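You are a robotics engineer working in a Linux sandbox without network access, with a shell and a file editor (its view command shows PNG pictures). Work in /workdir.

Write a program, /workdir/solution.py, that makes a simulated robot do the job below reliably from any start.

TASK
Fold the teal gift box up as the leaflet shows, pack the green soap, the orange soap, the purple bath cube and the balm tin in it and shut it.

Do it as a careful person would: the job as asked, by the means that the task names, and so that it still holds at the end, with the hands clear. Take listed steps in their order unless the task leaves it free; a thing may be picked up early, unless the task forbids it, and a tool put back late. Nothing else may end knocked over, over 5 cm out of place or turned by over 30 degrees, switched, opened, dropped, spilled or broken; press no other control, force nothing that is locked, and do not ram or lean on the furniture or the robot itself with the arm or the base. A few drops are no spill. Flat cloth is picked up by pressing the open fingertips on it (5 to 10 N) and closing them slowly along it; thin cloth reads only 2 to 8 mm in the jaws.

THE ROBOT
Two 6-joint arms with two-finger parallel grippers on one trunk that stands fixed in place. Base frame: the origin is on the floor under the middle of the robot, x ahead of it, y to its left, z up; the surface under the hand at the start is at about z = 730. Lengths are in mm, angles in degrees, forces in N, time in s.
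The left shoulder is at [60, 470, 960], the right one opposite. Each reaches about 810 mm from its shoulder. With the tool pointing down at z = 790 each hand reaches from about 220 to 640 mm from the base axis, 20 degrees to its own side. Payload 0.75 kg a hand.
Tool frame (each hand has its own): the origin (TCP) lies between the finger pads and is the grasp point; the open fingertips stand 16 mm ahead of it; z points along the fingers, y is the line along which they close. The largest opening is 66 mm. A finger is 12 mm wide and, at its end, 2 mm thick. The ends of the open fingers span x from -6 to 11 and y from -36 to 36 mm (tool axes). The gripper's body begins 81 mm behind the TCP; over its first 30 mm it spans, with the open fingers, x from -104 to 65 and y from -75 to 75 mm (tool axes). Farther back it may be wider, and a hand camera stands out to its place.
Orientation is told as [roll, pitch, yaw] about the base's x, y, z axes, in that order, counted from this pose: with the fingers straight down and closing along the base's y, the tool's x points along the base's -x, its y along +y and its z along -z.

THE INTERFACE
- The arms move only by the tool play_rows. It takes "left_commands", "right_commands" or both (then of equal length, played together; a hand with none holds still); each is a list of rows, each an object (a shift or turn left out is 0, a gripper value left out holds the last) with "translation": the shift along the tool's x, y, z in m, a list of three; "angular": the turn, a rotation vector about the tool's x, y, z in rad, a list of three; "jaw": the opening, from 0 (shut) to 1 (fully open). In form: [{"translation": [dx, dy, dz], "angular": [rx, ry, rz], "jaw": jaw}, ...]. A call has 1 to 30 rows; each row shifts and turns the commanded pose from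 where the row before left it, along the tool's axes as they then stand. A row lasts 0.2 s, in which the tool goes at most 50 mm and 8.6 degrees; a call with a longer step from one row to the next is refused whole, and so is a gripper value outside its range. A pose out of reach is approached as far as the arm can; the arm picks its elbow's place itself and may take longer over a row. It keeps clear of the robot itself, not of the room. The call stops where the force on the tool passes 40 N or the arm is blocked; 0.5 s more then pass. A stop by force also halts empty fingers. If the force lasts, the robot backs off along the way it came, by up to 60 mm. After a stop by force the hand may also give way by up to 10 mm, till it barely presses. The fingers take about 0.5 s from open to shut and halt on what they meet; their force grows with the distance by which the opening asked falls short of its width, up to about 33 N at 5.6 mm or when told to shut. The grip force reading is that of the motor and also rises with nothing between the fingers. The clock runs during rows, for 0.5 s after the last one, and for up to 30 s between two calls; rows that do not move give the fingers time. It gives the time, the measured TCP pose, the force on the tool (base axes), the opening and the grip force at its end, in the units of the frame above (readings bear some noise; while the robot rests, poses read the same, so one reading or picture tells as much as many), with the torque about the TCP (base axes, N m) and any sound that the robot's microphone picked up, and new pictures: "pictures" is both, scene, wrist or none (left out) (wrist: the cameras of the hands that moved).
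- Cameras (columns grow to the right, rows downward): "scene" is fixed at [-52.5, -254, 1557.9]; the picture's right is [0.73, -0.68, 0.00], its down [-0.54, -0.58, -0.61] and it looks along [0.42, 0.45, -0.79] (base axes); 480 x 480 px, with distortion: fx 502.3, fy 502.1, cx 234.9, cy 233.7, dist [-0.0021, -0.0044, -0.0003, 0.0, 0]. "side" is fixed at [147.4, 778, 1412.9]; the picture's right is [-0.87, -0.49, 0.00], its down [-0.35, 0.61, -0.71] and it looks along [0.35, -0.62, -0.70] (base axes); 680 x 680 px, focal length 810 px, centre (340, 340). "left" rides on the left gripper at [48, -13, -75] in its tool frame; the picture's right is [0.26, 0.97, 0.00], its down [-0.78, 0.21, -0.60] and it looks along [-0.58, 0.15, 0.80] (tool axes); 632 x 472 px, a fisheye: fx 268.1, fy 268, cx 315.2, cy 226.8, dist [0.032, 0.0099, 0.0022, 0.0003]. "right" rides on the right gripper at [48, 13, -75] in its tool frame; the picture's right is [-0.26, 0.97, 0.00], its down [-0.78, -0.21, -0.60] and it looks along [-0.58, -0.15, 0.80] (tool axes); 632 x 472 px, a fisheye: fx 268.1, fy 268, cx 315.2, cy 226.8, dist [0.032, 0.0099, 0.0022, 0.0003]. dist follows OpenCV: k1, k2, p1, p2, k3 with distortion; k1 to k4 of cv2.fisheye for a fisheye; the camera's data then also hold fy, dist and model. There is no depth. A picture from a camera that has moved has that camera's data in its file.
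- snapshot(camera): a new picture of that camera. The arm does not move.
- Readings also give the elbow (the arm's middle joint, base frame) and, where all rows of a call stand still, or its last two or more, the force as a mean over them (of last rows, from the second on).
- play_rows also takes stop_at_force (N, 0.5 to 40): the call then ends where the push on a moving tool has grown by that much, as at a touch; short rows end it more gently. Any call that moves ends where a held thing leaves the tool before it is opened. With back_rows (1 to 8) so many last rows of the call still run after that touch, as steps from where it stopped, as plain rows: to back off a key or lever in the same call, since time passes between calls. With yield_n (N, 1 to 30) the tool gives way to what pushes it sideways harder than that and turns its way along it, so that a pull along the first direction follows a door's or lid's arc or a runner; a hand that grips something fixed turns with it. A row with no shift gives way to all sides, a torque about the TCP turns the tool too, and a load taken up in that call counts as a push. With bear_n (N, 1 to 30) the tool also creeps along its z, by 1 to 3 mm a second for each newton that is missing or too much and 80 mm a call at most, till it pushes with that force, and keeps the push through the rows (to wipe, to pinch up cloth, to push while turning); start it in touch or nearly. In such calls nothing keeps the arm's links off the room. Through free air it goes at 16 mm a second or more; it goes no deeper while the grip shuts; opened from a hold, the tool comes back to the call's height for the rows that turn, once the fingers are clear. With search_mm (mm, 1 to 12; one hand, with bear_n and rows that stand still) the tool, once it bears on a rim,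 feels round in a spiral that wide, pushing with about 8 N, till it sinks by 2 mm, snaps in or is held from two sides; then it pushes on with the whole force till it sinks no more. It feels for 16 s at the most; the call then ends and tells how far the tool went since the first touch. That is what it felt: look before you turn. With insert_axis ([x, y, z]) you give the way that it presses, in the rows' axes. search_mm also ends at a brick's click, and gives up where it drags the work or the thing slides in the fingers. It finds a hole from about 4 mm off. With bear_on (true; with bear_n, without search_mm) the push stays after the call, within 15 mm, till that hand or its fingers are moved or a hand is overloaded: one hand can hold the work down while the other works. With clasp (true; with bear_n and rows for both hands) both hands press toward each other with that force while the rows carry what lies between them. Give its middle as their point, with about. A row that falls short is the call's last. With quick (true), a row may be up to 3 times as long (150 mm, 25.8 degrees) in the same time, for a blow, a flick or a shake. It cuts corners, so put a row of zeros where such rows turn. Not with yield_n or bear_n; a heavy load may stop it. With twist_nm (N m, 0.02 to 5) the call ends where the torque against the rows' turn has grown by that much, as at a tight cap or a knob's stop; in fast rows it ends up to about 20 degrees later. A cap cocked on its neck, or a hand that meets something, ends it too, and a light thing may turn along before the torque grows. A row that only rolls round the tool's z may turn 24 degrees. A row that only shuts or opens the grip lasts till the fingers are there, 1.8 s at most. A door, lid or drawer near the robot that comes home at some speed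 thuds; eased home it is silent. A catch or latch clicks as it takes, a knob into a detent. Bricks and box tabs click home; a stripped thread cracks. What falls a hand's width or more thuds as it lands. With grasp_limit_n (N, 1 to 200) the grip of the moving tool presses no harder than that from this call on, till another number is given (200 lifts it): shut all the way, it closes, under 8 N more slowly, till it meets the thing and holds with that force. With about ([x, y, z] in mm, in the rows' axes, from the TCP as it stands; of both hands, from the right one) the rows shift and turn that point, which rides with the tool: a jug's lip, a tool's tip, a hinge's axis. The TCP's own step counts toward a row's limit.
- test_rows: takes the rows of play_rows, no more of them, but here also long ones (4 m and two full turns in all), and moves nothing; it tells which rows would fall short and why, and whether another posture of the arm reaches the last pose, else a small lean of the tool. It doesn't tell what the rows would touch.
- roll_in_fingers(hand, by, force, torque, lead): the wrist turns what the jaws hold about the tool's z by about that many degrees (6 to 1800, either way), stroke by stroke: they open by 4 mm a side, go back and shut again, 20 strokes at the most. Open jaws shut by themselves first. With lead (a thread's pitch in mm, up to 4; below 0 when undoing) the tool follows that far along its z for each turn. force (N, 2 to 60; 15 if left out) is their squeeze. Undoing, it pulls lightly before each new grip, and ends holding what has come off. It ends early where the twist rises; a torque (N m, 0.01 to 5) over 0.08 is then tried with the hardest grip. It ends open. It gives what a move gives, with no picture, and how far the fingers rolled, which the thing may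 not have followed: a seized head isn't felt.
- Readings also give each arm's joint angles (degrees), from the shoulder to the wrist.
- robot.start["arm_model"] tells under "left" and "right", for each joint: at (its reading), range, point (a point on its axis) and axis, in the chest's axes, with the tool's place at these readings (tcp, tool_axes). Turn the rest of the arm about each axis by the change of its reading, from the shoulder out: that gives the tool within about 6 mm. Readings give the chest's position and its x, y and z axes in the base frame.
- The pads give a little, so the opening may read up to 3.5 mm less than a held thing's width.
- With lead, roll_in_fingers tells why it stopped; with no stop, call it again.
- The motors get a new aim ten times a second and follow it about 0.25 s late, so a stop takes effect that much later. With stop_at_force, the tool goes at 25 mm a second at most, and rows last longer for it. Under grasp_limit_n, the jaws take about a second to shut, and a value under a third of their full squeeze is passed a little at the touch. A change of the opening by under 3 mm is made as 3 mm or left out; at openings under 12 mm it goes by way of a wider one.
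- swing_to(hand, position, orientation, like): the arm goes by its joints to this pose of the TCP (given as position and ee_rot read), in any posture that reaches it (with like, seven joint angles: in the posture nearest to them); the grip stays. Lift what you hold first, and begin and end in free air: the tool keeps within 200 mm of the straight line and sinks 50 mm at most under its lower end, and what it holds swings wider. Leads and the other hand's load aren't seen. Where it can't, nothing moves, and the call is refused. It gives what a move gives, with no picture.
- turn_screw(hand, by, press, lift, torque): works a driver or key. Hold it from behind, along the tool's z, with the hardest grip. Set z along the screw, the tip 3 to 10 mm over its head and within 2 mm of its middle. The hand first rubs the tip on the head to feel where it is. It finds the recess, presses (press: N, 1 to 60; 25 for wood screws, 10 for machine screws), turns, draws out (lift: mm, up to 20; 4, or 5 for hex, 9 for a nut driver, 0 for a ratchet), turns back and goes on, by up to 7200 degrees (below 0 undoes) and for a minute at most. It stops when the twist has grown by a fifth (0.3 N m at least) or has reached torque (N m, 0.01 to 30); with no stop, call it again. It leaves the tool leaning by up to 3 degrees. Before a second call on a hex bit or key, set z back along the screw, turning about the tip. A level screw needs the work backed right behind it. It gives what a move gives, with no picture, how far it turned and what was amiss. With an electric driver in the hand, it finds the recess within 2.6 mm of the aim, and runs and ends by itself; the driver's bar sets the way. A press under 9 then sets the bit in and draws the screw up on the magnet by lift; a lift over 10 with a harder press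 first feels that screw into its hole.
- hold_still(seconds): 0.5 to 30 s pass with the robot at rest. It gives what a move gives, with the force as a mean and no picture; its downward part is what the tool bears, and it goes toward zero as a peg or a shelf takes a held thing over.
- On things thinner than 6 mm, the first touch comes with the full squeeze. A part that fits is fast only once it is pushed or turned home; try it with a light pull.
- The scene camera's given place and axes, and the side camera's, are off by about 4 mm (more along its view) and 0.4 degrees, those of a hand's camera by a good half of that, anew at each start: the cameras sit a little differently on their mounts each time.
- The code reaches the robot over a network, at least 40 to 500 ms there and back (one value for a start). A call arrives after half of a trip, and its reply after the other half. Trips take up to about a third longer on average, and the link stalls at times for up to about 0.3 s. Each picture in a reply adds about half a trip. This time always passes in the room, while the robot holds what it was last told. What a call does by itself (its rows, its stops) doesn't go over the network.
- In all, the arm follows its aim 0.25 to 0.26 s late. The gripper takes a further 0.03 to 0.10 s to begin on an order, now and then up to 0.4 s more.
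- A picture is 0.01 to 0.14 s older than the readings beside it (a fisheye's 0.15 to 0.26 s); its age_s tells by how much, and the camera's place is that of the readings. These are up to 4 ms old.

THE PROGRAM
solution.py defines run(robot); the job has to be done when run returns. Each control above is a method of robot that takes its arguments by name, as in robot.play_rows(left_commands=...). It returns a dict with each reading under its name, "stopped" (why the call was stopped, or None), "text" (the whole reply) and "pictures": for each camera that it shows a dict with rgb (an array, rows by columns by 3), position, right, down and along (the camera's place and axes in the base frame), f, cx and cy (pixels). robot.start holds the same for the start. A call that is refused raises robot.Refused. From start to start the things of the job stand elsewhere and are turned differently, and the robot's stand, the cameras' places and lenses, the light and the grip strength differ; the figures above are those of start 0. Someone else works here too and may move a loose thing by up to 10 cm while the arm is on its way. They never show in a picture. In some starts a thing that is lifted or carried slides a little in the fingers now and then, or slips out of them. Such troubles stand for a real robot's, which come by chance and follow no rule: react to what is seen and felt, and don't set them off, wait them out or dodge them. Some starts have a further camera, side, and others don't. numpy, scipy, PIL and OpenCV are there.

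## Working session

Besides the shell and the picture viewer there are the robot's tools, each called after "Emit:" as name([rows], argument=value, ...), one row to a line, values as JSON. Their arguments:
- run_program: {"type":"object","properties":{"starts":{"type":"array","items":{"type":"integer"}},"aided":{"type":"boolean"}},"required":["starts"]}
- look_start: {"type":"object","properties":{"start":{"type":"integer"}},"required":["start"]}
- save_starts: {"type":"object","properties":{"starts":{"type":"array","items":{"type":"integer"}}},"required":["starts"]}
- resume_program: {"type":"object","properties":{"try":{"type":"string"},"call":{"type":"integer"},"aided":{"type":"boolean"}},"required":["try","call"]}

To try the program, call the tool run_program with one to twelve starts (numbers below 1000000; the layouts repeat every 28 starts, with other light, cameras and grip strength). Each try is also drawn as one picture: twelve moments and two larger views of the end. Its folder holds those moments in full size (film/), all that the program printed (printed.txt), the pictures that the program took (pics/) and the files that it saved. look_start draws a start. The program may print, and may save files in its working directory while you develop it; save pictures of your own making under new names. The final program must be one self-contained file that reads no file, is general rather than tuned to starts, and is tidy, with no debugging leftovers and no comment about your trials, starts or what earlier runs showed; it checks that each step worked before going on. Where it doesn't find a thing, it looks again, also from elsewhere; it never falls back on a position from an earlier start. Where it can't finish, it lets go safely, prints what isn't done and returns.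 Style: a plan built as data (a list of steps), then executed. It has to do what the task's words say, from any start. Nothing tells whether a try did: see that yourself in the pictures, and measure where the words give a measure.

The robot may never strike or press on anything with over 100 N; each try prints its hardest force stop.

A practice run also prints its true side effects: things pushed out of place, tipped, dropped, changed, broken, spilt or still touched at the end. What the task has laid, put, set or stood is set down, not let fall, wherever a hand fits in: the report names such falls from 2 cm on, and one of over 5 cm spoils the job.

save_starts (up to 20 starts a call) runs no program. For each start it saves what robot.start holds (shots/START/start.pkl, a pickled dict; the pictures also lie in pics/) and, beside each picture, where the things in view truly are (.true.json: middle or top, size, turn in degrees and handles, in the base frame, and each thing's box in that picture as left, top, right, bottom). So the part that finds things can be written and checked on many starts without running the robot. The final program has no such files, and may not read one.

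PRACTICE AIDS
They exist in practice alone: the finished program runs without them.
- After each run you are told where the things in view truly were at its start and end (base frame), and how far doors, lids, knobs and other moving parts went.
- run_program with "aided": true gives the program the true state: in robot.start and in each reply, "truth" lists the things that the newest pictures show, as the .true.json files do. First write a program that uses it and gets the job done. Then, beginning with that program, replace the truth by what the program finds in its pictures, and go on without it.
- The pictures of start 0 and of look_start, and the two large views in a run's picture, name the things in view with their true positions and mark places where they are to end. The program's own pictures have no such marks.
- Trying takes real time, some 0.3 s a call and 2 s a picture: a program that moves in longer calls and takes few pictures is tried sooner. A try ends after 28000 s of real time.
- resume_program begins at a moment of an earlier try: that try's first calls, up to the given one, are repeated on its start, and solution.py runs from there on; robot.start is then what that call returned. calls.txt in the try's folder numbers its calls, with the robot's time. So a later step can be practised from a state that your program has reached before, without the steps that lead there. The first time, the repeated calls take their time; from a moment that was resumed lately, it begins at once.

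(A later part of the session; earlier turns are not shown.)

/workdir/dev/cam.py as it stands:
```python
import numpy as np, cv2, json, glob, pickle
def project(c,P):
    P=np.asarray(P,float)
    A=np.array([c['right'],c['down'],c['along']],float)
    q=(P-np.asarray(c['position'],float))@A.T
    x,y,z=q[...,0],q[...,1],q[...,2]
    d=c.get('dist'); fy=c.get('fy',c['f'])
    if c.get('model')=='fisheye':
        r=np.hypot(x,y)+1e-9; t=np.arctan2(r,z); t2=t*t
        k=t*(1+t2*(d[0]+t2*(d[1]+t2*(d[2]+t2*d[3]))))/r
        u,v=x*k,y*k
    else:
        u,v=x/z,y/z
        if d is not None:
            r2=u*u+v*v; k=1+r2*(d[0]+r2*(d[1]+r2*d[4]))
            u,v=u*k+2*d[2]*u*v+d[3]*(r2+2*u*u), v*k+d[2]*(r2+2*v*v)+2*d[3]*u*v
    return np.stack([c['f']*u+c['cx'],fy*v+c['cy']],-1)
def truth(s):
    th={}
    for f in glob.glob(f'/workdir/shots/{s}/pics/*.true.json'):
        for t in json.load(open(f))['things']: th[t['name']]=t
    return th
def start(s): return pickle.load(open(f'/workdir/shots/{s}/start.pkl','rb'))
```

```bash
cd /workdir && cat src/c_picture.py src/d_world.py
```

```text
class Picture:
    """One picture with its lens; the camera's frame has x to the right, y down and z along the view."""

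    def __init__(self, data):
        self.pose = frame([data["right"], data["down"], data["along"]], data["position"])
        self.focus = vec(data["f"], data.get("fy", data["f"]))
        self.centre = vec(data["cx"], data["cy"])
        self.fisheye = data.get("model") == "fisheye"
        dist = np.zeros(5) if data.get("dist") is None else data["dist"]
        self.radial = dist[:4] if self.fisheye else [dist[0], dist[1], dist[4], 0.0]
        self.rgb = np.asarray(data["rgb"], np.float32)
        red, cyan = self.rgb[..., 0], self.rgb[..., 1:].mean(2)
        self.cyan = cyan - red
        self.teal = self.cyan / (red + cyan + 20)
        self.bright = self.rgb.max(2)

    def stretch(self, radius):
        square = np.minimum(radius * radius, 3.0)
        a, b, c, d = self.radial
        return 1 + square * (a + square * (b + square * (c + square * d)))

    def pixels(self, points):
        off = norm(points[..., :2]) + 1e-9
        radius = np.arctan2(off, points[..., 2]) if self.fisheye else off / np.maximum(points[..., 2], 1.0)
        return points[..., :2] * (radius * self.stretch(radius) / off)[..., None] * self.focus + self.centre

    def rays(self, pixels):
        flat = (pixels - self.centre) / self.focus
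        seen = norm(flat) + 1e-9
        radius = seen
        for _ in range(5):
            radius = seen / self.stretch(radius)
        angle = radius if self.fisheye else np.arctan(radius)
        return np.concatenate([flat * (np.sin(angle) / seen)[..., None], np.cos(angle)[..., None]], -1)

    def shows(self, points, border=4):
        pixels = self.pixels(points)
        size = vec(*self.bright.shape[::-1])
        return (pixels > border).all(-1) & (pixels < size - border).all(-1) & (points[..., 2] > 0.15 * norm(points))


def sample(image, pixels):
    grid = pixels.reshape(-1, pixels.shape[-2], 2).astype(np.float32)
    found = cv2.remap(image, grid[..., 0], grid[..., 1], cv2.INTER_LINEAR, borderValue=0)
    return found.reshape(pixels.shape[:-1] + image.shape[2:])


def across(picture, points, along, outward):
    """Where edge points are seen, and the edges' outward normals in the picture."""
    pixels = picture.pixels(points)
    tangent = picture.pixels(points + 0.3 * along) - pixels
    normal = tangent[:, ::-1] * (1, -1) / (norm(tangent)[:, None] + 1e-9)
    side = ((picture.pixels(points + 0.3 * outward) - pixels) * normal).sum(1)
    return pixels, normal * np.where(side < 0, -1, 1)[:, None]


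def step_place(profiles, index, half):
    """Offset, in samples, of the step in each profile from the given index."""
    part = profiles[np.arange(len(profiles))[:, None], index[:, None] + np.arange(-half, half + 1)]
    rise = part[:, :1] - part[:, -1:]
    share = (part - part[:, -1:]) / np.where(np.abs(rise) < 1, 1, rise)
    return np.clip(share, 0, 1).sum(1) - 0.5 - half


def fit_mount(picture, mount, width):
    """Corrects a hand camera's place from the outline of the dark fingers; gives it with the number of matches."""
    points, along, middles = [], [], []
    for sign in (1, -1):
        for a, b, count in (((4.8, 0, 0), (-4.8, 0, 0), 4), ((-4.8, 0, 0), (-28.1, 6.3, -66), 10),
                            ((4.8, 2.66, 0), (10.25, 13.1, -26), 8)):
            a, b = ((vec(*end) + Y * width / 2) * (1, sign, 1) for end in (a, b))
            for share in np.linspace(0.2, 0.8, count) if count == 4 else np.linspace(0.06, 0.95, count):
                points.append(a + share * (b - a))
                along.append((b - a) / norm(b - a))
                middles.append((-0.5, sign * (width / 2 + 3), -16))
    axes, given = mount[:3, :3], mount[:3, 3]
    points, along, middles, place = np.array(points), np.array(along), np.array(middles), given
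    for span in (16, 12, 6, 3):
        pixels, normal = across(picture, (points - place) @ axes, along @ axes, (points - middles) @ axes)
        offsets = np.arange(-span - 2, span + 2.01, 0.5)
        bright = sample(picture.bright, pixels[:, None] + offsets[:, None] * normal[:, None])
        i = np.arange(4, len(offsets) - 4)
        score = np.where((bright[:, i - 4] < 70) & (bright[:, i + 4] > 90), bright[:, i + 1] - bright[:, i - 1], 0)
        score = score * np.exp(-0.5 * (offsets[i] / span) ** 2)
        best, found = score.argmax(1) + 4, score.max(1) > 10
        target = pixels + normal * (offsets[best] + 0.5 * step_place(bright, best, 4))[:, None]
        for _ in range(4):
            miss, *moved = (((picture.pixels((points - place - 0.01 * way) @ axes) - target) * normal).sum(1)
                            for way in (0 * X, X, Y, Z))
            slope = (np.array(moved) - miss).T / 0.01
            weight = found / ((span / 6) ** 2 + miss ** 2)
            place = place - np.linalg.solve(slope.T @ (slope * weight[:, None]) + np.eye(3) / 6,
                                            slope.T @ (weight * miss) + (place - given) / 6)
    return frame(axes.T, place), int((found & (np.abs(miss) < 0.6)).sum())
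BOX, ANGLES = slice(0, 3), slice(3, 17)
ARM = {"left": slice(17, 34), "right": slice(34, 51)}
ARM_SPREAD = vec(0.8, 0.8, 1, 3, 3, 3, 2, 2, 2, 0.2, 0.2, 0.8, 0.8, 0.8, 0.25, 0.25, 0.25)


def screws(axes, points):
    """Velocity fields of turns by one degree."""
    return np.radians(np.hstack([axes, np.cross(points, axes)]))


SLIDES = np.hstack([np.zeros((3, 3)), np.eye(3)])


class World:
    """A Kalman filter over the box's place, its creases and the errors of the arms' readings.

    An arm's error consists of six joint offsets, a shift and a tilt of its foot, and a passing rest.
    """

    def __init__(self, chains):
        self.chains = chains
        self.x = np.zeros(51)
        self.cov = np.diag(np.r_[15, 15, 3, np.full(14, 0.2), ARM_SPREAD, ARM_SPREAD] ** 2)

    def box(self):
        return shift(self.x[0], self.x[1], TABLE + CARD / 2) @ turn(Z, self.x[2])

    def panels(self):
        return placed_panels(self.box(), self.x[ANGLES])

    def angle(self, panel):
        return self.x[2 + INDEX[panel]]

    def spread(self, panel):
        return np.sqrt(np.diag(self.cov))[2 + INDEX[panel]]

    def crease(self, panel):
        return self.panels()[PARENT[INDEX[panel]]] @ CREASE[INDEX[panel]]

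    def expect(self, panel, angle, spread):
        i = 2 + INDEX[panel]
        self.cov[i, :] = self.cov[:, i] = 0
        self.x[i], self.cov[i, i] = angle, spread ** 2

    def loosen(self, mm, degrees):
        self.cov[BOX, BOX] += np.diag([mm, mm, degrees]) ** 2

    def arm_moved(self, hand, degrees):
        keep = np.exp(-degrees / 40)
        rest = slice(ARM[hand].start + 11, ARM[hand].stop)
        self.x[rest] *= keep
        self.cov[rest, :] *= keep
        self.cov[:, rest] *= keep
        self.cov[rest, rest] += np.diag(ARM_SPREAD[11:] ** 2) * (1 - keep ** 2)

    def foot(self, hand):
        error = self.x[ARM[hand]]
        return shift(*error[6:9]) @ turn((*error[9:11], 0), about=self.chains[hand].shoulder)

    def tip(self, hand, q):
        """Where the fingertips truly are at these joint readings."""
        error = self.x[ARM[hand]]
        return displaced(self.foot(hand) @ self.chains[hand].forward(q + error[:6])[0], error[11:14], error[14:])

    def joints(self, hand, pose, q=None):
        error = self.x[ARM[hand]]
        plain = inverse(self.foot(hand)) @ displaced(pose, -error[11:14], -error[14:])
        q, miss = self.chains[hand].solve(plain, None if q is None else q + error[:6])
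        return q - error[:6], miss

    def slopes(self, hand, q, points, owners, gradient):
        """How each edge point's offset in the picture changes with the state."""
        poses = self.panels()
        creases = np.array([poses[PARENT[i]] @ CREASE[i] for i in range(1, len(NAMES))])
        tip, joints, axes = self.chains[hand].forward(q)
        wrench = np.hstack([np.cross(points, gradient), gradient])
        slopes = np.zeros((len(points), len(self.x)))
        slopes[:, BOX] = wrench @ np.vstack([SLIDES[:2], screws(Z, poses[0, :3, 3])]).T
        slopes[:, ANGLES] = wrench @ screws(creases[:, :3, 0], creases[:, :3, 3]).T * CARRIED[owners]
        slopes[:, ARM[hand]] = -wrench @ np.vstack([screws(axes, joints), SLIDES, screws(np.eye(3)[:2], joints[1]),
                                                    SLIDES, screws(np.eye(3), tip[:3, 3])]).T
        return slopes

    def edges(self, camera):
        """Outline points on the faces turned to the camera, with their directions and outward normals."""
        poses = self.panels()[EDGE_OWNERS]
        axes = poses[:, :3, :3]
        points = np.einsum("nij,nj->ni", axes, EDGE_POINTS) + poses[:, :3, 3]
        outward, face = np.einsum("nij,nj->ni", axes, EDGE_NORMALS), axes[:, :, 2]
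        points += face * (CARD / 2 * np.sign(((camera[:3, 3] - points) * face).sum(1)))[:, None]
        return points, np.cross(face, outward), outward

    def match(self, picture, camera, span):
        """Outline points that stand against the background, and where the picture shows them."""
        points, along, outward = self.edges(camera)
        axes = camera[:3, :3]
        local = (points - camera[:3, 3]) @ axes
        pixels, normal = across(picture, local, along @ axes, outward @ axes)
        k = np.flatnonzero(picture.shows(local))
        for off in (3.0, 6.0):
            rays = picture.rays(pixels[k] + off * normal[k]) @ axes.T
            k = k[np.isinf(cast(self.panels(), camera[:3, 3], rays)).all(0)]
        if not len(k):
            return k, pixels[k], normal[k]
        offsets = np.arange(-span - 3, span + 3.01, 0.5)
        track = pixels[k, None] + offsets[:, None] * normal[k, None]
        teal, cyan, bright = (sample(image, track) for image in (picture.teal, picture.cyan, picture.bright))
        i = np.arange(6, len(offsets) - 6)
        good = (teal[:, i - 6] + teal[:, i - 4] > 0.16) & (teal[:, i + 6] + teal[:, i + 4] < -0.04) & (bright[:, i + 6] > 60)
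        score = np.where(good, (cyan[:, i - 1] - cyan[:, i + 1]) * np.exp(-0.5 * (offsets[i] / (span + 1)) ** 2), 0)
        best, found = score.argmax(1) + 6, score.max(1) > 2
        target = pixels[k] + normal[k] * (offsets[best] + 0.5 * step_place(cyan, best, 5))[:, None]
        return k[found], target[found], normal[k][found]

    def observe(self, hand, q, mount, picture, spans=(30, 20, 12, 6, 3, 3)):
        """Fits the state to a hand camera's picture; gives the number of outline points that agree."""
        prior, knowledge = self.x.copy(), np.linalg.inv(self.cov)
        for span in spans:
            k, target, normal = self.match(picture, self.tip(hand, q) @ mount, span)
            if len(k) < 12:
                self.x = prior
                return 0
            for _ in range(2):
                camera = self.tip(hand, q) @ mount
                points = self.edges(camera)[0][k]
                miss, *moved = (((picture.pixels(apply(inverse(camera), points + 0.05 * way)) - target) * normal).sum(1)
                                for way in (0 * X, X, Y, Z))
                slopes = self.slopes(hand, q, points, EDGE_OWNERS[k], (np.array(moved) - miss).T / 0.05)
                weight = 0.2 / (max(0.7, span / 4) ** 2 + miss ** 2)
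                total = knowledge + slopes.T @ (slopes * weight[:, None])
                self.x = self.x - np.linalg.solve(total, slopes.T @ (weight * miss) + knowledge @ (self.x - prior))
        self.cov = np.linalg.inv(total)
        return int((np.abs(miss) < 1.2).sum())
```

```bash
cd /workdir && cat src/e_motion.py dev/lib.py dev/skills0.py
```

```text
OPEN = 66.0
FRICTION = vec(0.22, 0.95, 0.42, 0.22, 0.32, 0.3)  # degrees by which each joint trails its command
STIFFNESS = vec(2.4, 4.6, 4.0, 0.7, 1.1, 0.3)  # N m per degree


class Failed(Exception):
    """A step could not be done."""


class Arm:
    """One arm's readings and the command that it was last given."""

    def __init__(self, name, start):
        self.name = name
        self.chain = Chain(start["arm_model"][name], vec(*start["chest position"]))
        self.read(start)
        self.forget()
        self.band, self.bias, self.jaw = FRICTION.copy(), vec(0, -0.2, 0, 0, 0, 0), self.width
        self.mount = self.given_mount = inverse(self.reading) @ Picture(start["pictures"][name]).pose
        self.mount_matches = 30

    def read(self, reply):
        def value(key):
            return np.array(reply[f"{self.name}_{key}"], float)

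        tool = shift(*value("position"))
        tool[:3, :3] = Rotation.from_euler("xyz", value("ee_rot"), degrees=True).as_matrix()
        self.reading = tool @ DOWN @ TIP
        self.q = self.chain.solve(self.reading, value("joint angles")[JOINTS])[0]
        self.width, self.grip, self.force = float(value("width")), float(value("grip_force")), value("contact_force")

    def forget(self):
        """After a stop the robot goes on from where the arm is."""
        self.command, self.aim, self.way, self.push = self.reading, self.q.copy(), np.zeros(6), np.zeros(3)

    def row(self, q, jaw, push, finger):
        """The row that brings the joints to q, leading each by its friction and by its share of the push."""
        self.way = np.clip(self.way + (q - self.aim) / 0.08, -1, 1)
        self.aim = q
        self.push = self.push + (push - self.push) * min(1.0, 9.0 / (norm(push - self.push) + 1e-9))
        tip, points, axes = self.chain.forward(q)
        torque = np.cross(axes, apply(tip, Y * finger) - points) @ self.push / 1000
        wanted = self.chain.forward(q + self.way * self.band + self.bias + torque / STIFFNESS)[0] @ inverse(TIP)
        last = self.command @ inverse(TIP)
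        move, spin = difference(last, wanted)
        share = min(1.0, 49.0 / (norm(move) + 1e-9), 8.5 / (norm(spin) + 1e-9))
        self.command = displaced(last, share * move, share * spin) @ TIP
        row = {"translation": list(share * move @ last[:3, :3] / 1000),
               "angular": list(np.radians(share * spin @ last[:3, :3]))}
        if jaw is not None and jaw != self.jaw:
            row["jaw"], self.jaw = float(np.clip(jaw / OPEN, 0, 1)), jaw
        return row

    def learn(self):
        error = np.where(np.abs(self.way) > 0.9, self.aim - self.q, 0)
        self.bias += 0.2 * error
        self.band = np.clip(self.band + 0.1 * error * self.way, 0.5 * FRICTION, 1.6 * FRICTION)


class Rig:
    """The robot with what is known about the room."""

    def __init__(self, robot):
        self.robot = robot
        self.arms = {hand: Arm(hand, robot.start) for hand in HANDS}
        self.world = World({hand: arm.chain for hand, arm in self.arms.items()})
        self.reply = robot.start
        for hand in HANDS:
            self.check_mount(hand, Picture(robot.start["pictures"][hand]))

    def check_mount(self, hand, picture):
        arm = self.arms[hand]
        if arm.width > OPEN - 1 and arm.mount_matches < 44:
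            mount, matches = fit_mount(picture, arm.given_mount, arm.width)
            if matches > arm.mount_matches:
                arm.mount, arm.mount_matches = mount, matches

    def tip(self, hand):
        return self.world.tip(hand, self.arms[hand].q)

    def goal(self, hand):
        return self.world.tip(hand, self.arms[hand].aim)

    def call(self, tool, **arguments):
        reply = getattr(self.robot, tool)(**arguments)
        if tool != "snapshot":
            self.reply = reply
            for hand, arm in self.arms.items():
                before = arm.q
                arm.read(reply)
                self.world.arm_moved(hand, norm(arm.q - before))
        return reply

    def play(self, hand, postures, jaw=None, hold=0, push=(0, 0, 0), finger=0.0, **options):
        """Runs through joint postures; tells whether the run ended without a stop.

        The push is a force that the tips are to exert, at the place finger along their closing line.
        """
        arm = self.arms[hand]
        jaws = list(jaw) if np.ndim(jaw) else [jaw] * len(postures)
        rows = list(zip(postures, jaws))
        rows += rows[-1:] * hold
        for first in range(0, len(rows), 30):
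            commands = [arm.row(q, opening, vec(*push), finger) for q, opening in rows[first:first + 30]]
            reply = self.call("play_rows", **{hand + "_commands": commands}, **options)
            if reply["stopped"] or any("out of reach" in key for key in reply):
                arm.forget()
                return False
        return True

    def postures(self, hand, poses, q=None):
        """Joint postures along poses, or None where one is out of reach."""
        found = []
        for pose in poses:
            q, miss = self.world.joints(hand, pose, q)
            if miss > 0.5 or self.arms[hand].chain.margin(q) < 1.2:
                return None
            found.append(q)
        return found

    def follow(self, hand, poses, **options):
        postures = self.postures(hand, poses, self.arms[hand].aim)
        if postures is None:
            raise Failed(f"a pose is out of the {hand} arm's reach")
        return self.play(hand, postures, **options)

    def move(self, hand, pose, step=30.0, swing=6.0, **options):
        return self.follow(hand, line(self.goal(hand), pose, step, swing), **options)

    def stay(self, hand, hold=2, **options):
        return self.play(hand, [self.arms[hand].aim], hold=hold, **options)

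    def sweep(self, hand, start, end):
        """Joint postures straight from one to another, spaced to fit the rows' limits."""
        chain = self.arms[hand].chain
        count = int(np.abs(end - start).max() / 8) + 1
        while True:
            postures = [start + (end - start) * k / count for k in range(count + 1)]
            poses = [chain.forward(q)[0] for q in postures]
            if all(norm(move) < 42 and norm(spin) < 8 for move, spin in map(difference, poses, poses[1:])):
                return postures[1:]
            count += 1 + count // 10

    def travel(self, hand, pose, height=TABLE + 90, jaw=None):
        """Goes up to a height, over to a place above the pose and down to it."""
        here = self.goal(hand)
        rise = self.postures(hand, line(here, shift(z=max(0, height - here[2, 3])) @ here), self.arms[hand].aim)
        fall = self.postures(hand, [pose] + line(pose, shift(z=max(0, height - pose[2, 3])) @ pose))
        if rise is None or fall is None:
            raise Failed(f"a pose is out of the {hand} arm's reach")
        postures = rise + self.sweep(hand, rise[-1], fall[-1]) + fall[::-1]
        done = self.play(hand, postures, jaw=[None] * len(rise) + [jaw] * (len(postures) - len(rise)), hold=1)
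        self.arms[hand].learn()
        return done

    def picture(self, hand):
        """A picture from the hand once it has come to rest; the picture's place renews the readings."""
        arm = self.arms[hand]
        time.sleep(0.3)
        self.shot = self.call("snapshot", camera=hand)["pictures"][hand]
        picture = Picture(self.shot)
        arm.reading = picture.pose @ inverse(arm.given_mount)
        arm.q = arm.chain.solve(arm.reading, arm.q)[0]
        self.check_mount(hand, picture)
        return picture

    def look(self, hand):
        arm = self.arms[hand]
        picture = self.picture(hand)
        return self.world.observe(hand, arm.q, arm.mount, picture)

    def settle(self, hand, target, within=1.0, tries=4, looks=1):
        """Brings the tips to target(), which is worked out anew after each look."""
        arm = self.arms[hand]
        for attempt in range(tries):
            self.move(hand, target(), step=10, hold=2)
            if attempt < looks:
                self.look(hand)
            move, spin = difference(self.tip(hand), target())
            if norm(move) < within and norm(spin) < 0.6 * within:
                return True
            arm.bias += 0.6 * (arm.aim - arm.q)
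        return False
"""dev loader: the src modules in one namespace, plus logging, truth and resume"""
import glob, pickle, os, sys, time
for _f in sorted(glob.glob('/workdir/src/[a-y]_*.py')): exec(compile(open(_f).read(),_f,'exec'),globals())
np.set_printoptions(precision=1,suppress=True,linewidth=200)
SHORT={n:''.join(w[0] for w in n.split()) for n in NAMES}; SHORT.update({'lid':'lid','lid flap':'flap'})
def rel(g,T,F=None):
    M=inverse(g.world.box() if F is None else F)@T
    return f"{M[:3,3]} {Rotation.from_matrix(M[:3,:3]@DOWN[:3,:3].T).as_euler('xyz',degrees=True)}"
class Dev(Rig):
    inject=True; loud=False
    def __init__(s,robot,state=None):
        if state:
            s.__dict__.update(pickle.load(open(state,'rb'))); s.robot=robot; s.reply=robot.start; s.seen=[]; s.log=[]; print('resumed',s.calls); return
        s.calls=0; s.true={}; s.seen=[]; s.log=[]; s.fresh={}
        Rig.__init__(s,robot); s.take(robot.start)
    def take(s,l):
        s.fresh={}
        for t in l.get('truth') or []:
            if t['name']=='teal gift box': s.fresh['box']=(t['centre'],t['yaw'],t['tilt'])
            elif 'now' in t: s.fresh[t['name'][14:]]=t['now']
            elif 'centre' in t: s.fresh[t['name']]=(t['centre'],t['yaw'],t['tilt'])
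        s.true.update(s.fresh)
    def angles(s): return ' '.join(f'{SHORT[n]}={s.true[n]:.0f}' if n in s.fresh else f'({SHORT[n]}={s.true[n]:.0f})' for n in NAMES if abs(s.true.get(n,0))>.6)+(" box %d %d %d y%d t%d"%(*s.true['box'][0],*s.true['box'][1:]))
    def call(s,tool,**k):
        l=Rig.call(s,tool,**k); s.calls+=1
        if l.get('pictures'): s.take(l)
        if tool!='snapshot':
            for h,a in s.arms.items():
                if h+'_commands' in k or tool=='hold_still': s.log.append(dict(call=s.calls,hand=h,q=a.q.copy(),aim=a.aim.copy(),cmd=a.chain.solve(a.command,a.q)[0],way=a.way.copy(),F=a.force,M=vec(*l.get(h+'_torque',(0,0,0))),mean=l.get(h+'_mean force'),tag=getattr(s,'tag','')))
        odd={k:v for k,v in l.items() if 'reach' in k or 'short' in k or 'sound' in k or 'heard' in k}
        if l.get('stopped') or odd: print('!!',s.calls,l['stopped'],odd)
        return l
    def say(s,tag,hand='left',F=None,cam='side'):
        if cam: s.call('snapshot',camera=cam if cam in s.robot.start['pictures'] or cam!='side' else 'side')
        a=s.arms[hand]; R=(s.world.box() if F is None else F)[:3,:3]
        print(f"{s.calls} t{s.reply['time']:.0f} {tag}: {rel(s,s.tip(hand),F)} err{(s.tip(hand)-s.goal(hand))[:3,3]@R} F{(a.force@R).round(0)} w{a.width} g{a.grip} | {s.angles()}")
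    def look(s,hand):
        arm=s.arms[hand]; pic=s.picture(hand); data=s.shot
        s.seen.append(dict(call=s.calls,hand=hand,q=arm.q.copy(),mount=arm.mount,data=data,x=s.world.x.copy(),cov=s.world.cov.copy(),true=dict(s.true),fresh=dict(s.fresh),width=arm.width))
        if s.inject:
            for n in NAMES:
                if n in s.fresh: s.world.expect(n,s.fresh[n],.2)
        n=s.world.observe(hand,arm.q,arm.mount,pic); s.seen[-1]['post']=s.world.x.copy()
        if s.loud or n<25: print('  look',s.calls,hand,n,s.world.x[:3],s.true.get('box'))
        return n
    def save(s,tag):
        pickle.dump({k:v for k,v in s.__dict__.items() if k not in('robot','reply','seen','log','shot')},open(f'state_{tag}.pkl','wb')); print('## saved',tag,'call',s.calls)
    def dump(s): pickle.dump((s.world.chains,s.seen),open('seen.pkl','wb')); pickle.dump((s.world.chains,s.log),open('log.pkl','wb'))
    def place_from_truth(s):
        c,yaw,_=s.true['box']; s.world.x[:3]=c[0],c[1],yaw
def state(run,tag): return glob.glob(f'/workdir/runs/{run}*/state_{tag}.pkl')[0]
from lib import *
L='left'
LENGTH={n:max(apply(inverse(CREASE[INDEX[n]]),(x,y,0))[1] for x,y in PANELS[n][3]) for n in NAMES}
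def over(s,y,z,tilt=0,flip=0,pitch=0): return shift(s,y,z)@turn(X,tilt)@turn(Y,pitch)@turn(Z,180*flip)@DOWN
def inner_at(s,y,z,w,tilt=0,flip=0,pitch=0): return shift(s,y,z)@turn(X,tilt)@shift(0,w/2,0)@turn(Y,pitch)@turn(Z,180*flip)@DOWN
def pick_flip(g,h,F,poses):
    best=[]
    for flip in(0,1):
        qs=g.postures(h,[F@p for p in poses(flip)])
        if qs is not None: best.append((np.abs(qs[0]-g.arms[h].aim).sum()+np.abs(qs[0][5])*.5,flip))
    if not best: raise Failed('no flip')
    return min(best)[1]
def refresh(g,h,panels,F=None,tag='released'):
    w=g.world; w.loosen(6,2); g.call('snapshot',camera='side')
    for p in panels:
        if p in g.fresh: w.expect(p,g.fresh[p],.2)
    g.look(h); g.say(tag,h,F,None)
def lever(g,panel,roll,s=0,length=None,press=22,squeeze=7,back=8,flip=None,h=L,trace=False,top=None):
    w=g.world; th=w.angle(panel); Ln=length or LENGTH[panel]
    ye=Ln*np.cos(np.radians(th)); ze=Ln*np.sin(np.radians(th)); flat=ze<2
    tilt=-1.5 if flat else min(2.5,-1.5+(ze-2)*.6)
    touch=ye+back-.095*ze; op=min(OPEN,touch+(4.5 if flat else 7))
    if flip is None: flip=pick_flip(g,h,w.crease(panel),lambda f:[inner_at(s,-back,0,op,a,f) for a in(0,roll/2,roll)])
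    sg=1 if flip else -1
    g.travel(h,w.crease(panel)@inner_at(s,-back,(top or ze)+20,op,tilt,flip),jaw=op); g.look(h)
    ok=g.settle(h,lambda:w.crease(panel)@inner_at(s,-back,6,op,tilt,flip),within=1.3)
    F=w.crease(panel)
    if trace or not ok: g.say(f'{panel} above {ok} flip{flip}',h,F,None)
    P=inner_at(s,-back,.75,op,tilt,flip); pu=dict(push=(0,0,-14 if flat else -press),finger=0 if flat else sg*op/2)
    g.move(h,F@P,step=2,hold=1,**pu)
    g.stay(h,jaw=touch-4,hold=0,grasp_limit_n=18 if flat else 10,**pu)
    g.say('squeezed',h,F,'side' if trace else None)
    c=vec(0,-back+(op-g.arms[h].width)/2,.75)
    for a0,a1 in((0,roll/4),(roll/4,roll/2),(roll/2,roll)) if trace else ((0,roll),):
        ok=g.follow(h,[F@turn(X,a,c)@P for a in steps(a0,a1,4)],push=(0,0,-press),finger=sg*touch/2,jaw=touch-20,grasp_limit_n=squeeze); g.say(f'rolled {a1}',h,F)
        if not ok: break
    Q=inverse(F)@g.goal(h)
    g.follow(h,[F@turn(X,-8,c)@Q,F@turn(X,-16,c)@Q]*1,jaw=OPEN,grasp_limit_n=200); Q=inverse(F)@g.goal(h)
    g.move(h,F@shift(0,-5,ze+40)@Q); refresh(g,h,[panel],F)
def polar(r,a): return r*vec(0,np.cos(np.radians(a)),np.sin(np.radians(a)))
def outer_at(s,p,w,tilt=0,flip=0): return shift(s,p[1],p[2])@turn(X,tilt)@shift(0,-w/2,0)@turn(Z,180*flip)@DOWN
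def flatten(g,panel,to,s=0,flip=None,h=L,trace=False,hand_over=132):
    w=g.world; th=w.angle(panel); Ln=LENGTH[panel]
    ye=Ln*np.cos(np.radians(th)); ze=Ln*np.sin(np.radians(th)); z0=max(3,ze-22)
    yi=z0/np.tan(np.radians(th)); lo,hi=min(yi,ye)-7,max(yi,ye)+7; op=max(hi-lo,24); mid=(lo+hi)/2
    depth=ze-z0; tilt=hand_over-90+2
    if flip is None: flip=pick_flip(g,h,w.crease(panel),lambda f:[turn(X,a)@over(s,0,35,0,f) for a in(0,tilt/2,tilt)])
    sg=1 if flip else -1
    g.travel(h,w.crease(panel)@over(s,mid,ze+25,0,flip),jaw=op); g.look(h)
    ok=g.settle(h,lambda:w.crease(panel)@over(s,mid,z0,0,flip),within=2)
    F=w.crease(panel); path=[];jaws=[]
    for a in steps(th,85,6):
        e=polar(Ln,a); gap=depth/np.tan(np.radians(a))
        path.append(F@over(s,e[1]-gap/2,e[2]-depth,0,flip)); jaws.append(max(0,gap-3))
    g.follow(h,[F@over(s,(ye+yi)/2,z0,0,flip)],jaw=max(0,ye-yi-3),hold=1,grasp_limit_n=200)
    rho=Ln-depth-1; P=over(s,0,rho,0,flip)
    g.follow(h,path+[F@P]*2,jaw=jaws+[0,0])
    if trace: g.say('pinched',h,F)
    g.follow(h,[F@turn(X,a)@P for a in steps(0,tilt,5)],push=(0,0,-4))
    if trace: g.say('bent',h,F)
    def at(a): return polar(rho,a)+polar(1,a-90)
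    gap=Ln-rho+9
    g.follow(h,[F@outer_at(s,at(hand_over),x,tilt,flip) for x in(6,12,18)],jaw=[12,18,18],push=(0,0,-5),finger=-sg*9)
    if trace: g.say('opened',h,F)
    k=7; ws=np.linspace(18,gap,k)
    g.follow(h,[F@outer_at(s,at(a),x,t,flip) for a,x,t in zip(np.linspace(hand_over,150,k),ws,np.linspace(tilt,0,k+1)[1:])],jaw=list(ws),push=(0,0,-6),finger=-sg*gap/2)
    if trace: g.say('upright',h,F)
    g.follow(h,[F@outer_at(s,at(a),gap,0,flip) for a in steps(150,to,5)],push=(0,0,-7),finger=-sg*gap/2,hold=2); g.say('flat',h,F)
    g.follow(h,[F@outer_at(s,at(a),gap,0,flip) for a in steps(to,125,10)]+[F@outer_at(s,at(115)+Y*k*8,gap+k*8,0,flip) for k in(1,2,3)],jaw=[gap]*len(steps(to,125,10))+[gap+k*8 for k in(1,2,3)])
    g.move(h,shift(z=50)@g.goal(h),jaw=OPEN); refresh(g,h,[panel],F)
def drag(g,at,yaw,move,spin,press=12,h=L):
    w=g.world; P=shift(*at,0)@turn(Z,yaw)@DOWN
    g.travel(h,w.box()@shift(z=25)@P,jaw=OPEN); g.look(h); B=w.box(); T=B@shift(z=.75)@P
    g.move(h,T,step=6,push=(0,0,-press),hold=1)
    B1=displaced(B,(*move,0),(0,0,spin)); g.follow(h,[b@shift(z=.75)@P for b in line(B,B1,12,3)],push=(0,0,-press),hold=1)
    M=g.tip(h)@inverse(T)@B; g.move(h,shift(z=50)@g.goal(h)); w.x[:3]=M[0,3],M[1,3],np.degrees(np.arctan2(M[1,0],M[0,0])); x=w.x[:3].copy()
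    w.loosen(12,8); n=g.look(h); print('drag',at,'wanted',B1[:2,3],np.degrees(np.arctan2(B1[1,0],B1[0,0])).round(1),'hand',x,'seen',w.x[:3],n,g.angles())
def begin(g):
    g.place_from_truth(); w=g.world
    b=g.arms['right']; q=b.q.copy(); q[0]-=25; g.play('right',g.sweep('right',b.q,q))
    for p,yaw,t in(((0,40,170),90,0),((-30,0,120),0,15),((30,100,120),-90,-15)):
        g.travel(L,w.box()@shift(*p)@turn(Z,yaw)@turn(X,t)@DOWN); g.look(L)
```

Emit:
resume_program(try="016_start19", call=7, aided=true)

```text
start 19: the program ran to its end; ended at 216 s after 144 calls; force stops 0; side effects: none; picture: runs/018_start19/film.png
truly, at the start (base frame, mm): teal gift box middle [380.0, 225.0, 731.0], turned -8.0 degrees; green soap middle [463.0, -88.0, 747.0], turned -146.0 degrees; teal gift box inside top [380.0, 226.0, 732.0], turned -8.0 degrees; orange soap middle [346.0, -58.0, 747.0], turned -153.0 degrees; purple bath cube middle [388.0, -131.0, 747.0], turned -144.0 degrees; balm tin middle [421.0, -15.0, 747.0], turned -150.0 degrees; teal gift box front wall middle [368.0, 139.0, 731.0], turned to -0.0 degrees (shut 90.0, open 0.0); teal gift box wall top middle [364.0, 110.0, 731.0], turned to -0.0 degrees (shut 90.0, open 0.0); teal gift box inner wall middle [360.0, 81.0, 731.0], turned to 0.0 degrees (shut 90.0, open 0.0); teal gift box right front ear middle [485.0, 123.0, 731.0], turned to -0.0 degrees (shut 90.0, open 0.0); teal gift box right side middle [497.0, 209.0, 731.0], turned to -0.0 degrees (shut 90.0, open 0.0); teal gift box left front ear middle [251.0, 155.0, 731.0], turned to -0.0 degrees (shut 90.0, open 0.0); teal gift box left side middle [263.0, 241.0, 731.0], turned to -0.0 degrees (shut 90.0, open 0.0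); teal gift box back wall middle [392.0, 311.0, 731.0], turned to -0.0 degrees (shut 90.0, open 0.0); bamboo soap board middle [404.0, -73.0, 734.0], turned -150.0 degrees; teal gift box right back ear middle [508.0, 294.0, 731.0], turned to 0.0 degrees (shut 90.0, open 0.0)
truly, at the end (base frame, mm): teal gift box middle [444.0, 270.0, 731.0], turned 1.0 degrees; green soap middle [463.0, -88.0, 747.0], turned -146.0 degrees; teal gift box inside top [444.0, 271.0, 732.0], turned 1.0 degrees; orange soap middle [346.0, -58.0, 747.0], turned -153.0 degrees; purple bath cube middle [388.0, -131.0, 747.0], turned -144.0 degrees; balm tin middle [421.0, -15.0, 747.0], turned -150.0 degrees; teal gift box left side middle [345.0, 268.0, 757.0], turned to 73.1 degrees (shut 90.0, open 0.0); teal gift box left back ear middle [343.0, 354.0, 756.0], turned to -0.8 degrees (shut 90.0, open 0.0); teal gift box left front ear middle [346.0, 181.0, 756.0], turned to -0.8 degrees (shut 90.0, open 0.0); teal gift box back wall middle [442.0, 356.0, 731.0], turned to -0.0 degrees (shut 90.0, open 0.0); teal gift box front wall middle [446.0, 183.0, 731.0], turned to 0.0 degrees (shut 90.0, open 0.0); teal gift box left lid wing middle [333.0, 440.0, 731.0], turned to 0.0 degrees (shut 90.0, open 0.0); teal gift box wall top middle [446.0, 154.0, 731.0], turned to 0.0 degrees (shut 90.0, open 0.0); teal gift box inner wall middle [447.0, 125.0, 731.0], turned to 0.0 degrees (shut 90.0, open 0.0); teal gift box lid middle [440.0, 439.0, 731.0], turned to 0.0 degrees (shut 90.0, open 0.0); teal gift box right side middle [539.0, 272.0, 758.0], turned to 81.5 degrees (shut 90.0, open 0.0)
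truly, parts that move: teal gift box front wall turns from 90 (shut) to 0 (open) degrees: -0 at the start, -0 to 0.4 on the way, 0 at the end; teal gift box wall top turns from 90 (shut) to 0 (open) degrees: -0 at the start, -0 to -0 on the way, 0 at the end; teal gift box inner wall turns from 90 (shut) to 0 (open) degrees: 0 at the start, 0 to 0 on the way, 0 at the end; teal gift box right front ear turns from 90 (shut) to 0 (open) degrees: -0 at the start, -9.6 to -0 on the way, -0.6 at the end; teal gift box right side turns from 90 (shut) to 0 (open) degrees: -0 at the start, -0 to 146.4 on the way, 81.5 at the end; teal gift box left front ear turns from 90 (shut) to 0 (open) degrees: -0 at the start, -0.8 to 0.3 on the way, -0.8 at the end; teal gift box left side turns from 90 (shut) to 0 (open) degrees: -0 at the start, -0.1 to 136.3 on the way, 73.1 at the end; teal gift box back wall turns from 90 (shut) to 0 (open) degrees: -0 at the start, -0.2 to -0 on the way, -0 at the end
 | rs=82 box 388 271 731 y-6 t0
## saved r2 call 96
  look 98 left 23 [398.5 263.2  -5.8] ([388.0, 271.0, 731.0], -6.0, 0)
102 t153 left side above True flip1: [-0.5 25.7  5.7] [  1.7  -0.  179.9] err[-0.5  0.7  0.6] F[4. 6. 2.] w65.5 g0.1 | rs=82 box 388 271 731 y-6 t0
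105 t156 squeezed: [ 0.  28.2  3.1] [  0.9   0.4 179.7] err[0.  3.2 3.3] F[ 2.  7. 38.] w60.3 g5.2 | rs=82 box 389 271 731 y-6 t0
107 t157 rolled 10.5: [-0.5 22.6  6.2] [ -8.7  -0.1 179.6] err[-0.6 -2.2  1.5] F[ 2.  0. 21.] w45.5 g1.2 | rs=82 box 387 271 731 y-6 t0
109 t159 rolled 21.0: [-0.5 21.1  9.6] [-19.   -0.1 179.7] err[-0.6 -2.3 -0.8] F[ 3.  3. 20.] w41.8 g0.0 | rs=82 box 387 271 731 y-6 t0
111 t161 rolled 42: [-1.  16.4 15.4] [-39.5  -0.  179.7] err[-1.  -1.5 -4.5] F[ 2.  6. 21.] w40.0 g0.1 | rs=82 box 387 271 731 y-6 t0
115 t163 released: [ 1.  14.3 54.7] [-24.1  -0.3 179.9] err[ 1.  -2.9  1.8] F[-2. -2. -5.] w65.9 g0.1 | rs=82 box 396 269 731 y-6 t0
122 t173 left side above False flip1: [-1.1 23.5  5.6] [  1.7  -0.1 180. ] err[-1.1 -1.5  0.4] F[1. 1. 0.] w65.9 g0.0 | rs=82 box 396 269 731 y-6 t0
124 t180 squeezed: [ 0.  24.   0.7] [   1.6   -0.3 -179.5] err[ 0.  -1.   0.8] F[ 3.  6. 21.] w62.5 g10.9 | rs=82 box 396 269 731 y-6 t0
126 t184 rolled 42: [-0.7 14.9 21.2] [ -39.7   -0.2 -179.4] err[-0.8 -2.4  0.1] F[ 7. 10. 33.] w58.5 g7.3 | rs=82 ls=48 box 395 269 731 y-6 t0
130 t186 released: [ 2.1 15.3 55.1] [ -24.5   -0.6 -179.8] err[ 2.1 -1.6  0.8] F[ 0.  2. -6.] w65.9 g0.0 | rs=82 ls=20 box 396 268 731 y-6 t0
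## saved l1 call 130
139 t204 pinched: [-3.   1.8 37.1] [ -0.1  -0.3 180. ] err[-3.   1.9 -0. ] F[5. 8. 4.] w1.5 g8.2 | rs=82 ls=89 box 396 266 731 y-6 t0
141 t207 bent: [ -4.4 -25.   25.8] [ -43.6   -0.3 -179.9] err[-4.4  0.9 -0.9] F[2. 9. 8.] w1.5 g8.5 | rs=82 ls=136 box 396 265 731 y-6 t0
143 t208 opened: [ -3.4 -28.6  17.8] [ -43.9   -0.1 -179.9] err[-3.4  2.  -4.3] F[ 4. 10.  5.] w17.8 g0.6 | rs=82 ls=136 box 396 266 731 y-6 t0
145 t210 upright: [ -3.6 -41.6  17.1] [  -0.4   -0.2 -179.7] err[-3.6  3.1 -2.4] F[-4. -7. -5.] w26.3 g0.0 | rs=82 ls=73 lfe=-1 lbe=-1 box 443 270 731 y1 t0
147 t212 flat: [ -1.5 -43.6   5.4] [ -0.7  -0.  179.9] err[-1.5  4.9 -5.2] F[3. 7. 4.] w26.3 g0.3 | rs=82 ls=73 lfe=-1 lbe=-1 box 443 270 731 y1 t0
  look 151 left 10 [394.6 262.8  -5. ] ([444.0, 270.0, 731.0], 1.0, 0)
151 t216 released: [ -1.6 -15.5  84.6] [  0.3  -0.3 179.6] err[-1.6  0.2  0.5] F[ 1.  1. -6.] w65.9 g0.0 | rs=82 ls=73 lfe=-1 lbe=-1 box 444 270 731 y1 t0
## saved l2 call 151
```

View /workdir/start0/pics/000_scene.png

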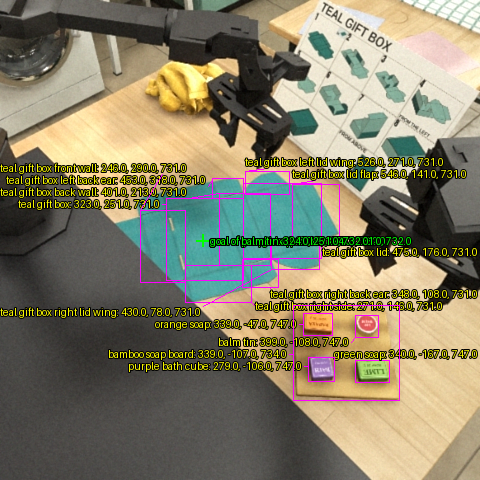

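```bash
cd /workdir && cut -c1-230 runs/018_start19/printed.txt | head -60; cat dev/sheet.py
```

```text
resumed 7
drag (0, 0) wanted [391.  258.2] -8.2 hand [387.5 253.8  -8.1] seen [394.7 246.6  -7.5] 129  box 398 255 731 y-7 t0
drag (0, 0) wanted [395.  246.1] -22.4 hand [395.7 250.5 -21.1] seen [399.9 242.4 -11.4] 60  box 402 250 731 y-8 t0
  look 26 left 16 [390.8 232.6  -0. ] ([381.0, 241.0, 731.0], -11.0, 0)
drag (0, 86) wanted [399.1 240.9] 5.0 hand [398.8 240.1   4.6] seen [390.8 232.6  -0. ] 16  box 381 241 731 y-11 t0
  look 28 left 0 [390.8 232.6  -0. ] ([381.0, 241.0, 731.0], -11.0, 0)
  look 32 left 15 [383.9 225.3   3.8] ([384.0, 243.0, 731.0], -5.0, 0)
drag (118, 0) wanted [390.8 232.6] 10.0 hand [389.7 227.8   9.5] seen [383.9 225.3   3.8] 15  box 384 243 731 y-5 t0
drag (0, 0) wanted [419.6 257.4] -0.7 hand [417.3 254.   -1.2] seen [415.7 252.8  -3.5] 147  box 416 264 731 y-4 t0
## saved b call 38
46 t79 right side above False flip0: [-0.6 22.5  1.5] [-2.   0.1 -0.1] err[-0.6 -2.5 -3.7] F[-0.  2. -0.] w65.9 g0.0 |  box 416 264 731 y-4 t0
49 t86 squeezed: [-0.3 22.6  0.7] [-1.9  0.  -0.1] err[-0.3 -2.4  0.8] F[-2. -2. 18.] w62.2 g10.4 |  box 418 264 731 y-3 t0
51 t88 rolled 13.0: [-0.7 21.4  7.6] [10.9  0.2 -0.1] err[-0.5 -2.8  0.7] F[ 2. 10. 12.] w61.4 g6.9 | rs=15 box 418 264 731 y-3 t0
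53 t90 rolled 26.0: [-1.3 18.9 13.9] [23.7 -0.   0.3] err[-1.2 -3.2  0.3] F[ 2. 11.  9.] w59.9 g5.4 | rs=30 box 418 264 731 y-3 t0
55 t92 rolled 52: [-2.3  7.5 17.8] [47.9 -1.3  0.7] err[-2.3 -6.2 -6.9] F[-1.  6. 16.] w42.2 g0.1 | rs=10 box 419 263 731 y-3 t0
59 t94 released: [ 1.1 17.3 63. ] [35.1 -0.3 -0.3] err[1.1 2.9 4.6] F[ 3.  7. -6.] w65.9 g0.0 | rs=10 box 417 264 731 y-4 t0
66 t105 right side above False flip0: [ 1.7 26.7  9. ] [ 2.7 -0.2  0.2] err[1.7 1.7 1.6] F[1. 0. 2.] w65.9 g0.0 | rs=10 box 417 264 731 y-4 t0
68 t112 squeezed: [ 0.  21.6  2. ] [ 2.  -0.2 -0. ] err[ 0.  -3.3 -0.2] F[-1. -5. 28.] w62.2 g9.6 | rs=10 box 417 264 731 y-4 t0
70 t115 rolled 42: [-2.7  8.5 21.3] [42.6 -1.3  0.7] err[-2.9 -7.7 -1.7] F[-2.  7. 24.] w56.6 g6.9 | rs=57 box 414 263 731 y-3 t0
74 t117 released: [-3.5 10.8 60.4] [27.5  0.6 -0.5] err[-3.7 -5.9 -5.1] F[ 5.  9. -5.] w65.9 g0.0 | rs=24 box 411 265 731 y-3 t0
## saved r1 call 74
84 t132 pinched: [ 2.  -0.5 33.6] [ 0.4 -0.2 -0.1] err[ 2.  -0.7 -0.3] F[ 5. 13. -4.] w2.2 g4.6 | rs=85 box 409 265 731 y-4 t0
86 t134 bent: [  1.5 -28.1  24.3] [42.4 -0.6 -0.2] err[ 1.5 -5.1 -0.3] F[1. 2. 6.] w1.9 g3.4 | rs=134 box 407 263 731 y-3 t0
88 t136 opened: [  1.7 -35.   16.4] [42.6 -0.4 -0.3] err[ 1.7 -6.7 -3.1] F[1. 3. 5.] w18.1 g0.9 | rs=137 box 406 263 731 y-3 t0
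90 t138 upright: [ -0.7 -43.9  17.9] [ 0.4 -0.3 -0.3] err[-0.7 -0.6  0.2] F[-4. -8.  7.] w27.4 g0.7 | rs=142 rfe=-3 rbe=-3 box 403 266 731 y-3 t0
92 t140 flat: [ -0.3 -44.5  13.8] [ 0.9 -0.3  0.3] err[-0.3  2.4  4.1] F[-1.  5. 13.] w30.7 g0.4 | rs=146 rfe=-10 rbe=-10 box 403 266 731 y-3 t0
  look 96 left 20 [397.4 260.5  -5. ] ([388.0, 271.0, 731.0], -6.0, 0)
96 t144 released: [ -3.6 -14.3  80.7] [ 0.1  0.  -0.3] err[-3.6  1.4 -0.3] F[ 2.  5. -5.] w65.5 g0.0 | rs=82 box 388 271 731 y-6 t0
## saved r2 call 96
  look 98 left 23 [398.5 263.2  -5.8] ([388.0, 271.0, 731.0], -6.0, 0)
102 t153 left side above True flip1: [-0.5 25.7  5.7] [  1.7  -0.  179.9] err[-0.5  0.7  0.6] F[4. 6. 2.] w65.5 g0.1 | rs=82 box 388 271 731 y-6 t0
105 t156 squeezed: [ 0.  28.2  3.1] [  0.9   0.4 179.7] err[0.  3.2 3.3] F[ 2.  7. 38.] w60.3 g5.2 | rs=82 box 389 271 731 y-6 t0
107 t157 rolled 10.5: [-0.5 22.6  6.2] [ -8.7  -0.1 179.6] err[-0.6 -2.2  1.5] F[ 2.  0. 21.] w45.5 g1.2 | rs=82 box 387 271 731 y-6 t0
109 t159 rolled 21.0: [-0.5 21.1  9.6] [-19.   -0.1 179.7] err[-0.6 -2.3 -0.8] F[ 3.  3. 20.] w41.8 g0.0 | rs=82 box 387 271 731 y-6 t0
111 t161 rolled 42: [-1.  16.4 15.4] [-39.5  -0.  179.7] err[-1.  -1.5 -4.5] F[ 2.  6. 21.] w40.0 g0.1 | rs=82 box 387 271 731 y-6 t0
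115 t163 released: [ 1.  14.3 54.7] [-24.1  -0.3 179.9] err[ 1.  -2.9  1.8] F[-2. -2. -5.] w65.9 g0.1 | rs=82 box 396 269 731 y-6 t0
122 t173 left side above False flip1: [-1.1 23.5  5.6] [  1.7  -0.1 180. ] err[-1.1 -1.5  0.4] F[1. 1. 0.] w65.9 g0.0 | rs=82 box 396 269 731 y-6 t0
124 t180 squeezed: [ 0.  24.   0.7] [   1.6   -0.3 -179.5] err[ 0.  -1.   0.8] F[ 3.  6. 21.] w62.5 g10.9 | rs=82 box 396 269 731 y-6 t0
126 t184 rolled 42: [-0.7 14.9 21.2] [ -39.7   -0.2 -179.4] err[-0.8 -2.4  0.1] F[ 7. 10. 33.] w58.5 g7.3 | rs=82 ls=48 box 395 269 731 y-6 t0
130 t186 released: [ 2.1 15.3 55.1] [ -24.5   -0.6 -179.8] err[ 2.1 -1.6  0.8] F[ 0.  2. -6.] w65.9 g0.0 | rs=82 ls=20 box 396 268 731 y-6 t0
## saved l1 call 130
139 t204 pinched: [-3.   1.8 37.1] [ -0.1  -0.3 180. ] err[-3.   1.9 -0. ] F[5. 8. 4.] w1.5 g8.2 | rs=82 ls=89 box 396 266 731 y-6 t0
141 t207 bent: [ -4.4 -25.   25.8] [ -43.6   -0.3 -179.9] err[-4.4  0.9 -0.9] F[2. 9. 8.] w1.5 g8.5 | rs=82 ls=136 box 396 265 731 y-6 t0
143 t208 opened: [ -3.4 -28.6  17.8] [ -43.9   -0.1 -179.9] err[-3.4  2.  -4.3] F[ 4. 10.  5.] w17.8 g0.6 | rs=82 ls=136 box 396 266 731 y-6 t0
145 t210 upright: [ -3.6 -41.6  17.1] [  -0.4   -0.2 -179.7] err[-3.6  3.1 -2.4] F[-4. -7. -5.] w26.3 g0.0 | rs=82 ls=73 lfe=-1 lbe=-1 box 443 270 731 y1 t0
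147 t212 flat: [ -1.5 -43.6   5.4] [ -0.7  -0.  179.9] err[-1.5  4.9 -5.2] F[3. 7. 4.] w26.3 g0.3 | rs=82 ls=73 lfe=-1 lbe=-1 box 443 270 731 y1 t0
  look 151 left 10 [394.6 262.8  -5. ] ([444.0, 270.0, 731.0], 1.0, 0)
151 t216 released: [ -1.6 -15.5  84.6] [  0.3  -0.3 179.6] err[-1.6  0.2  0.5] F[ 1.  1. -6.] w65.9 g0.0 | rs=82 ls=73 lfe=-1 lbe=-1 box 444 270 731 y1 t0
## saved l2 call 151
import sys,glob,cv2,numpy as np,json
sys.path.insert(0,'/workdir/dev')
from cam import project
# sheet.py run cam first last [cols] [x y z half]
run=sorted(glob.glob(f'/workdir/runs/{sys.argv[1]}*'))[-1]; cams=sys.argv[2].split(','); a,b=int(sys.argv[3]),int(sys.argv[4]); cols=int(sys.argv[5]) if len(sys.argv)>5 else 4
W=1600//cols; out=[]
for f in sorted(glob.glob(run+'/pics/*.png')):
    n,c=f.split('/')[-1][:-4].split('_')
    if c not in cams or not a<=int(n)<=b: continue
    im=cv2.imread(f)
    if c in('left','right'): im=im[::-1,::-1][:,40:-40]
    elif len(sys.argv)>6:
        cd=json.load(open(f[:-4]+'.json')); P=np.array(sys.argv[6:9],float); u=project(cd,P); r=int(float(sys.argv[9])*cd['f']/np.linalg.norm(P-cd['position']))
        im=cv2.getRectSubPix(im,(2*r,int(1.6*r)),(float(u[0]),float(u[1])))
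    im=cv2.resize(im,(W,int(W*.8)),interpolation=cv2.INTER_CUBIC if im.shape[1]<W else cv2.INTER_AREA); cv2.putText(im,n,(4,18),0,.6,(0,0,255),2); out.append(im)
while len(out)%cols: out.append(out[0]*0)
cv2.imwrite('/tmp/m0.png',np.vstack([np.hstack(out[i:i+cols]) for i in range(0,len(out),cols)])); print(run,len(out))
```

```bash
cd /workdir && ls runs/018_start19/pics | tr '\n' ' ' | head -c 1500; python3 dev/sheet.py 018 side 28 200 5 400 260 750 190
```

```text
010_left.json 010_left.png 014_left.json 014_left.png 019_left.json 019_left.png 021_left.json 021_left.png 026_left.json 026_left.png 029_left.json 029_left.png 034_left.json 034_left.png 037_left.json 037_left.png 042_left.json 042_left.png 045_left.json 045_left.png 049_left.json 049_left.png 054_left.json 054_left.png 056_left.json 056_left.png 064_side.json 064_side.png 066_side.json 066_side.png 068_side.json 068_side.png 071_side.json 071_side.png 074_side.json 074_side.png 075_left.json 075_left.png 078_left.json 078_left.png 080_left.json 080_left.png 089_side.json 089_side.png 092_side.json 092_side.png 093_left.json 093_left.png 096_left.json 096_left.png 098_left.json 098_left.png 106_side.json 106_side.png 108_side.json 108_side.png 110_side.json 110_side.png 112_side.json 112_side.png 115_side.json 115_side.png 118_side.json 118_side.png 119_left.json 119_left.png 122_left.json 122_left.png 124_left.json 124_left.png 130_side.json 130_side.png 132_side.json 132_side.png 134_side.json 134_side.png 136_side.json 136_side.png 139_side.json 139_side.png 140_left.json 140_left.png 143_left.json 143_left.png 145_left.json 145_left.png 154_side.json 154_side.png 157_side.json 157_side.png 158_left.json 158_left.png 160_left.json 160_left.png 162_left.json 162_left.png 169_side.json 169_side.png 171_side.json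 171_side.png 173_side.json 173_side.png 175_side.json 175_side.png 177_side.json 177_side.png 181_side.json 181_side.png 182_left.json 182_left.png /workdir/runs/018_start19 30
```

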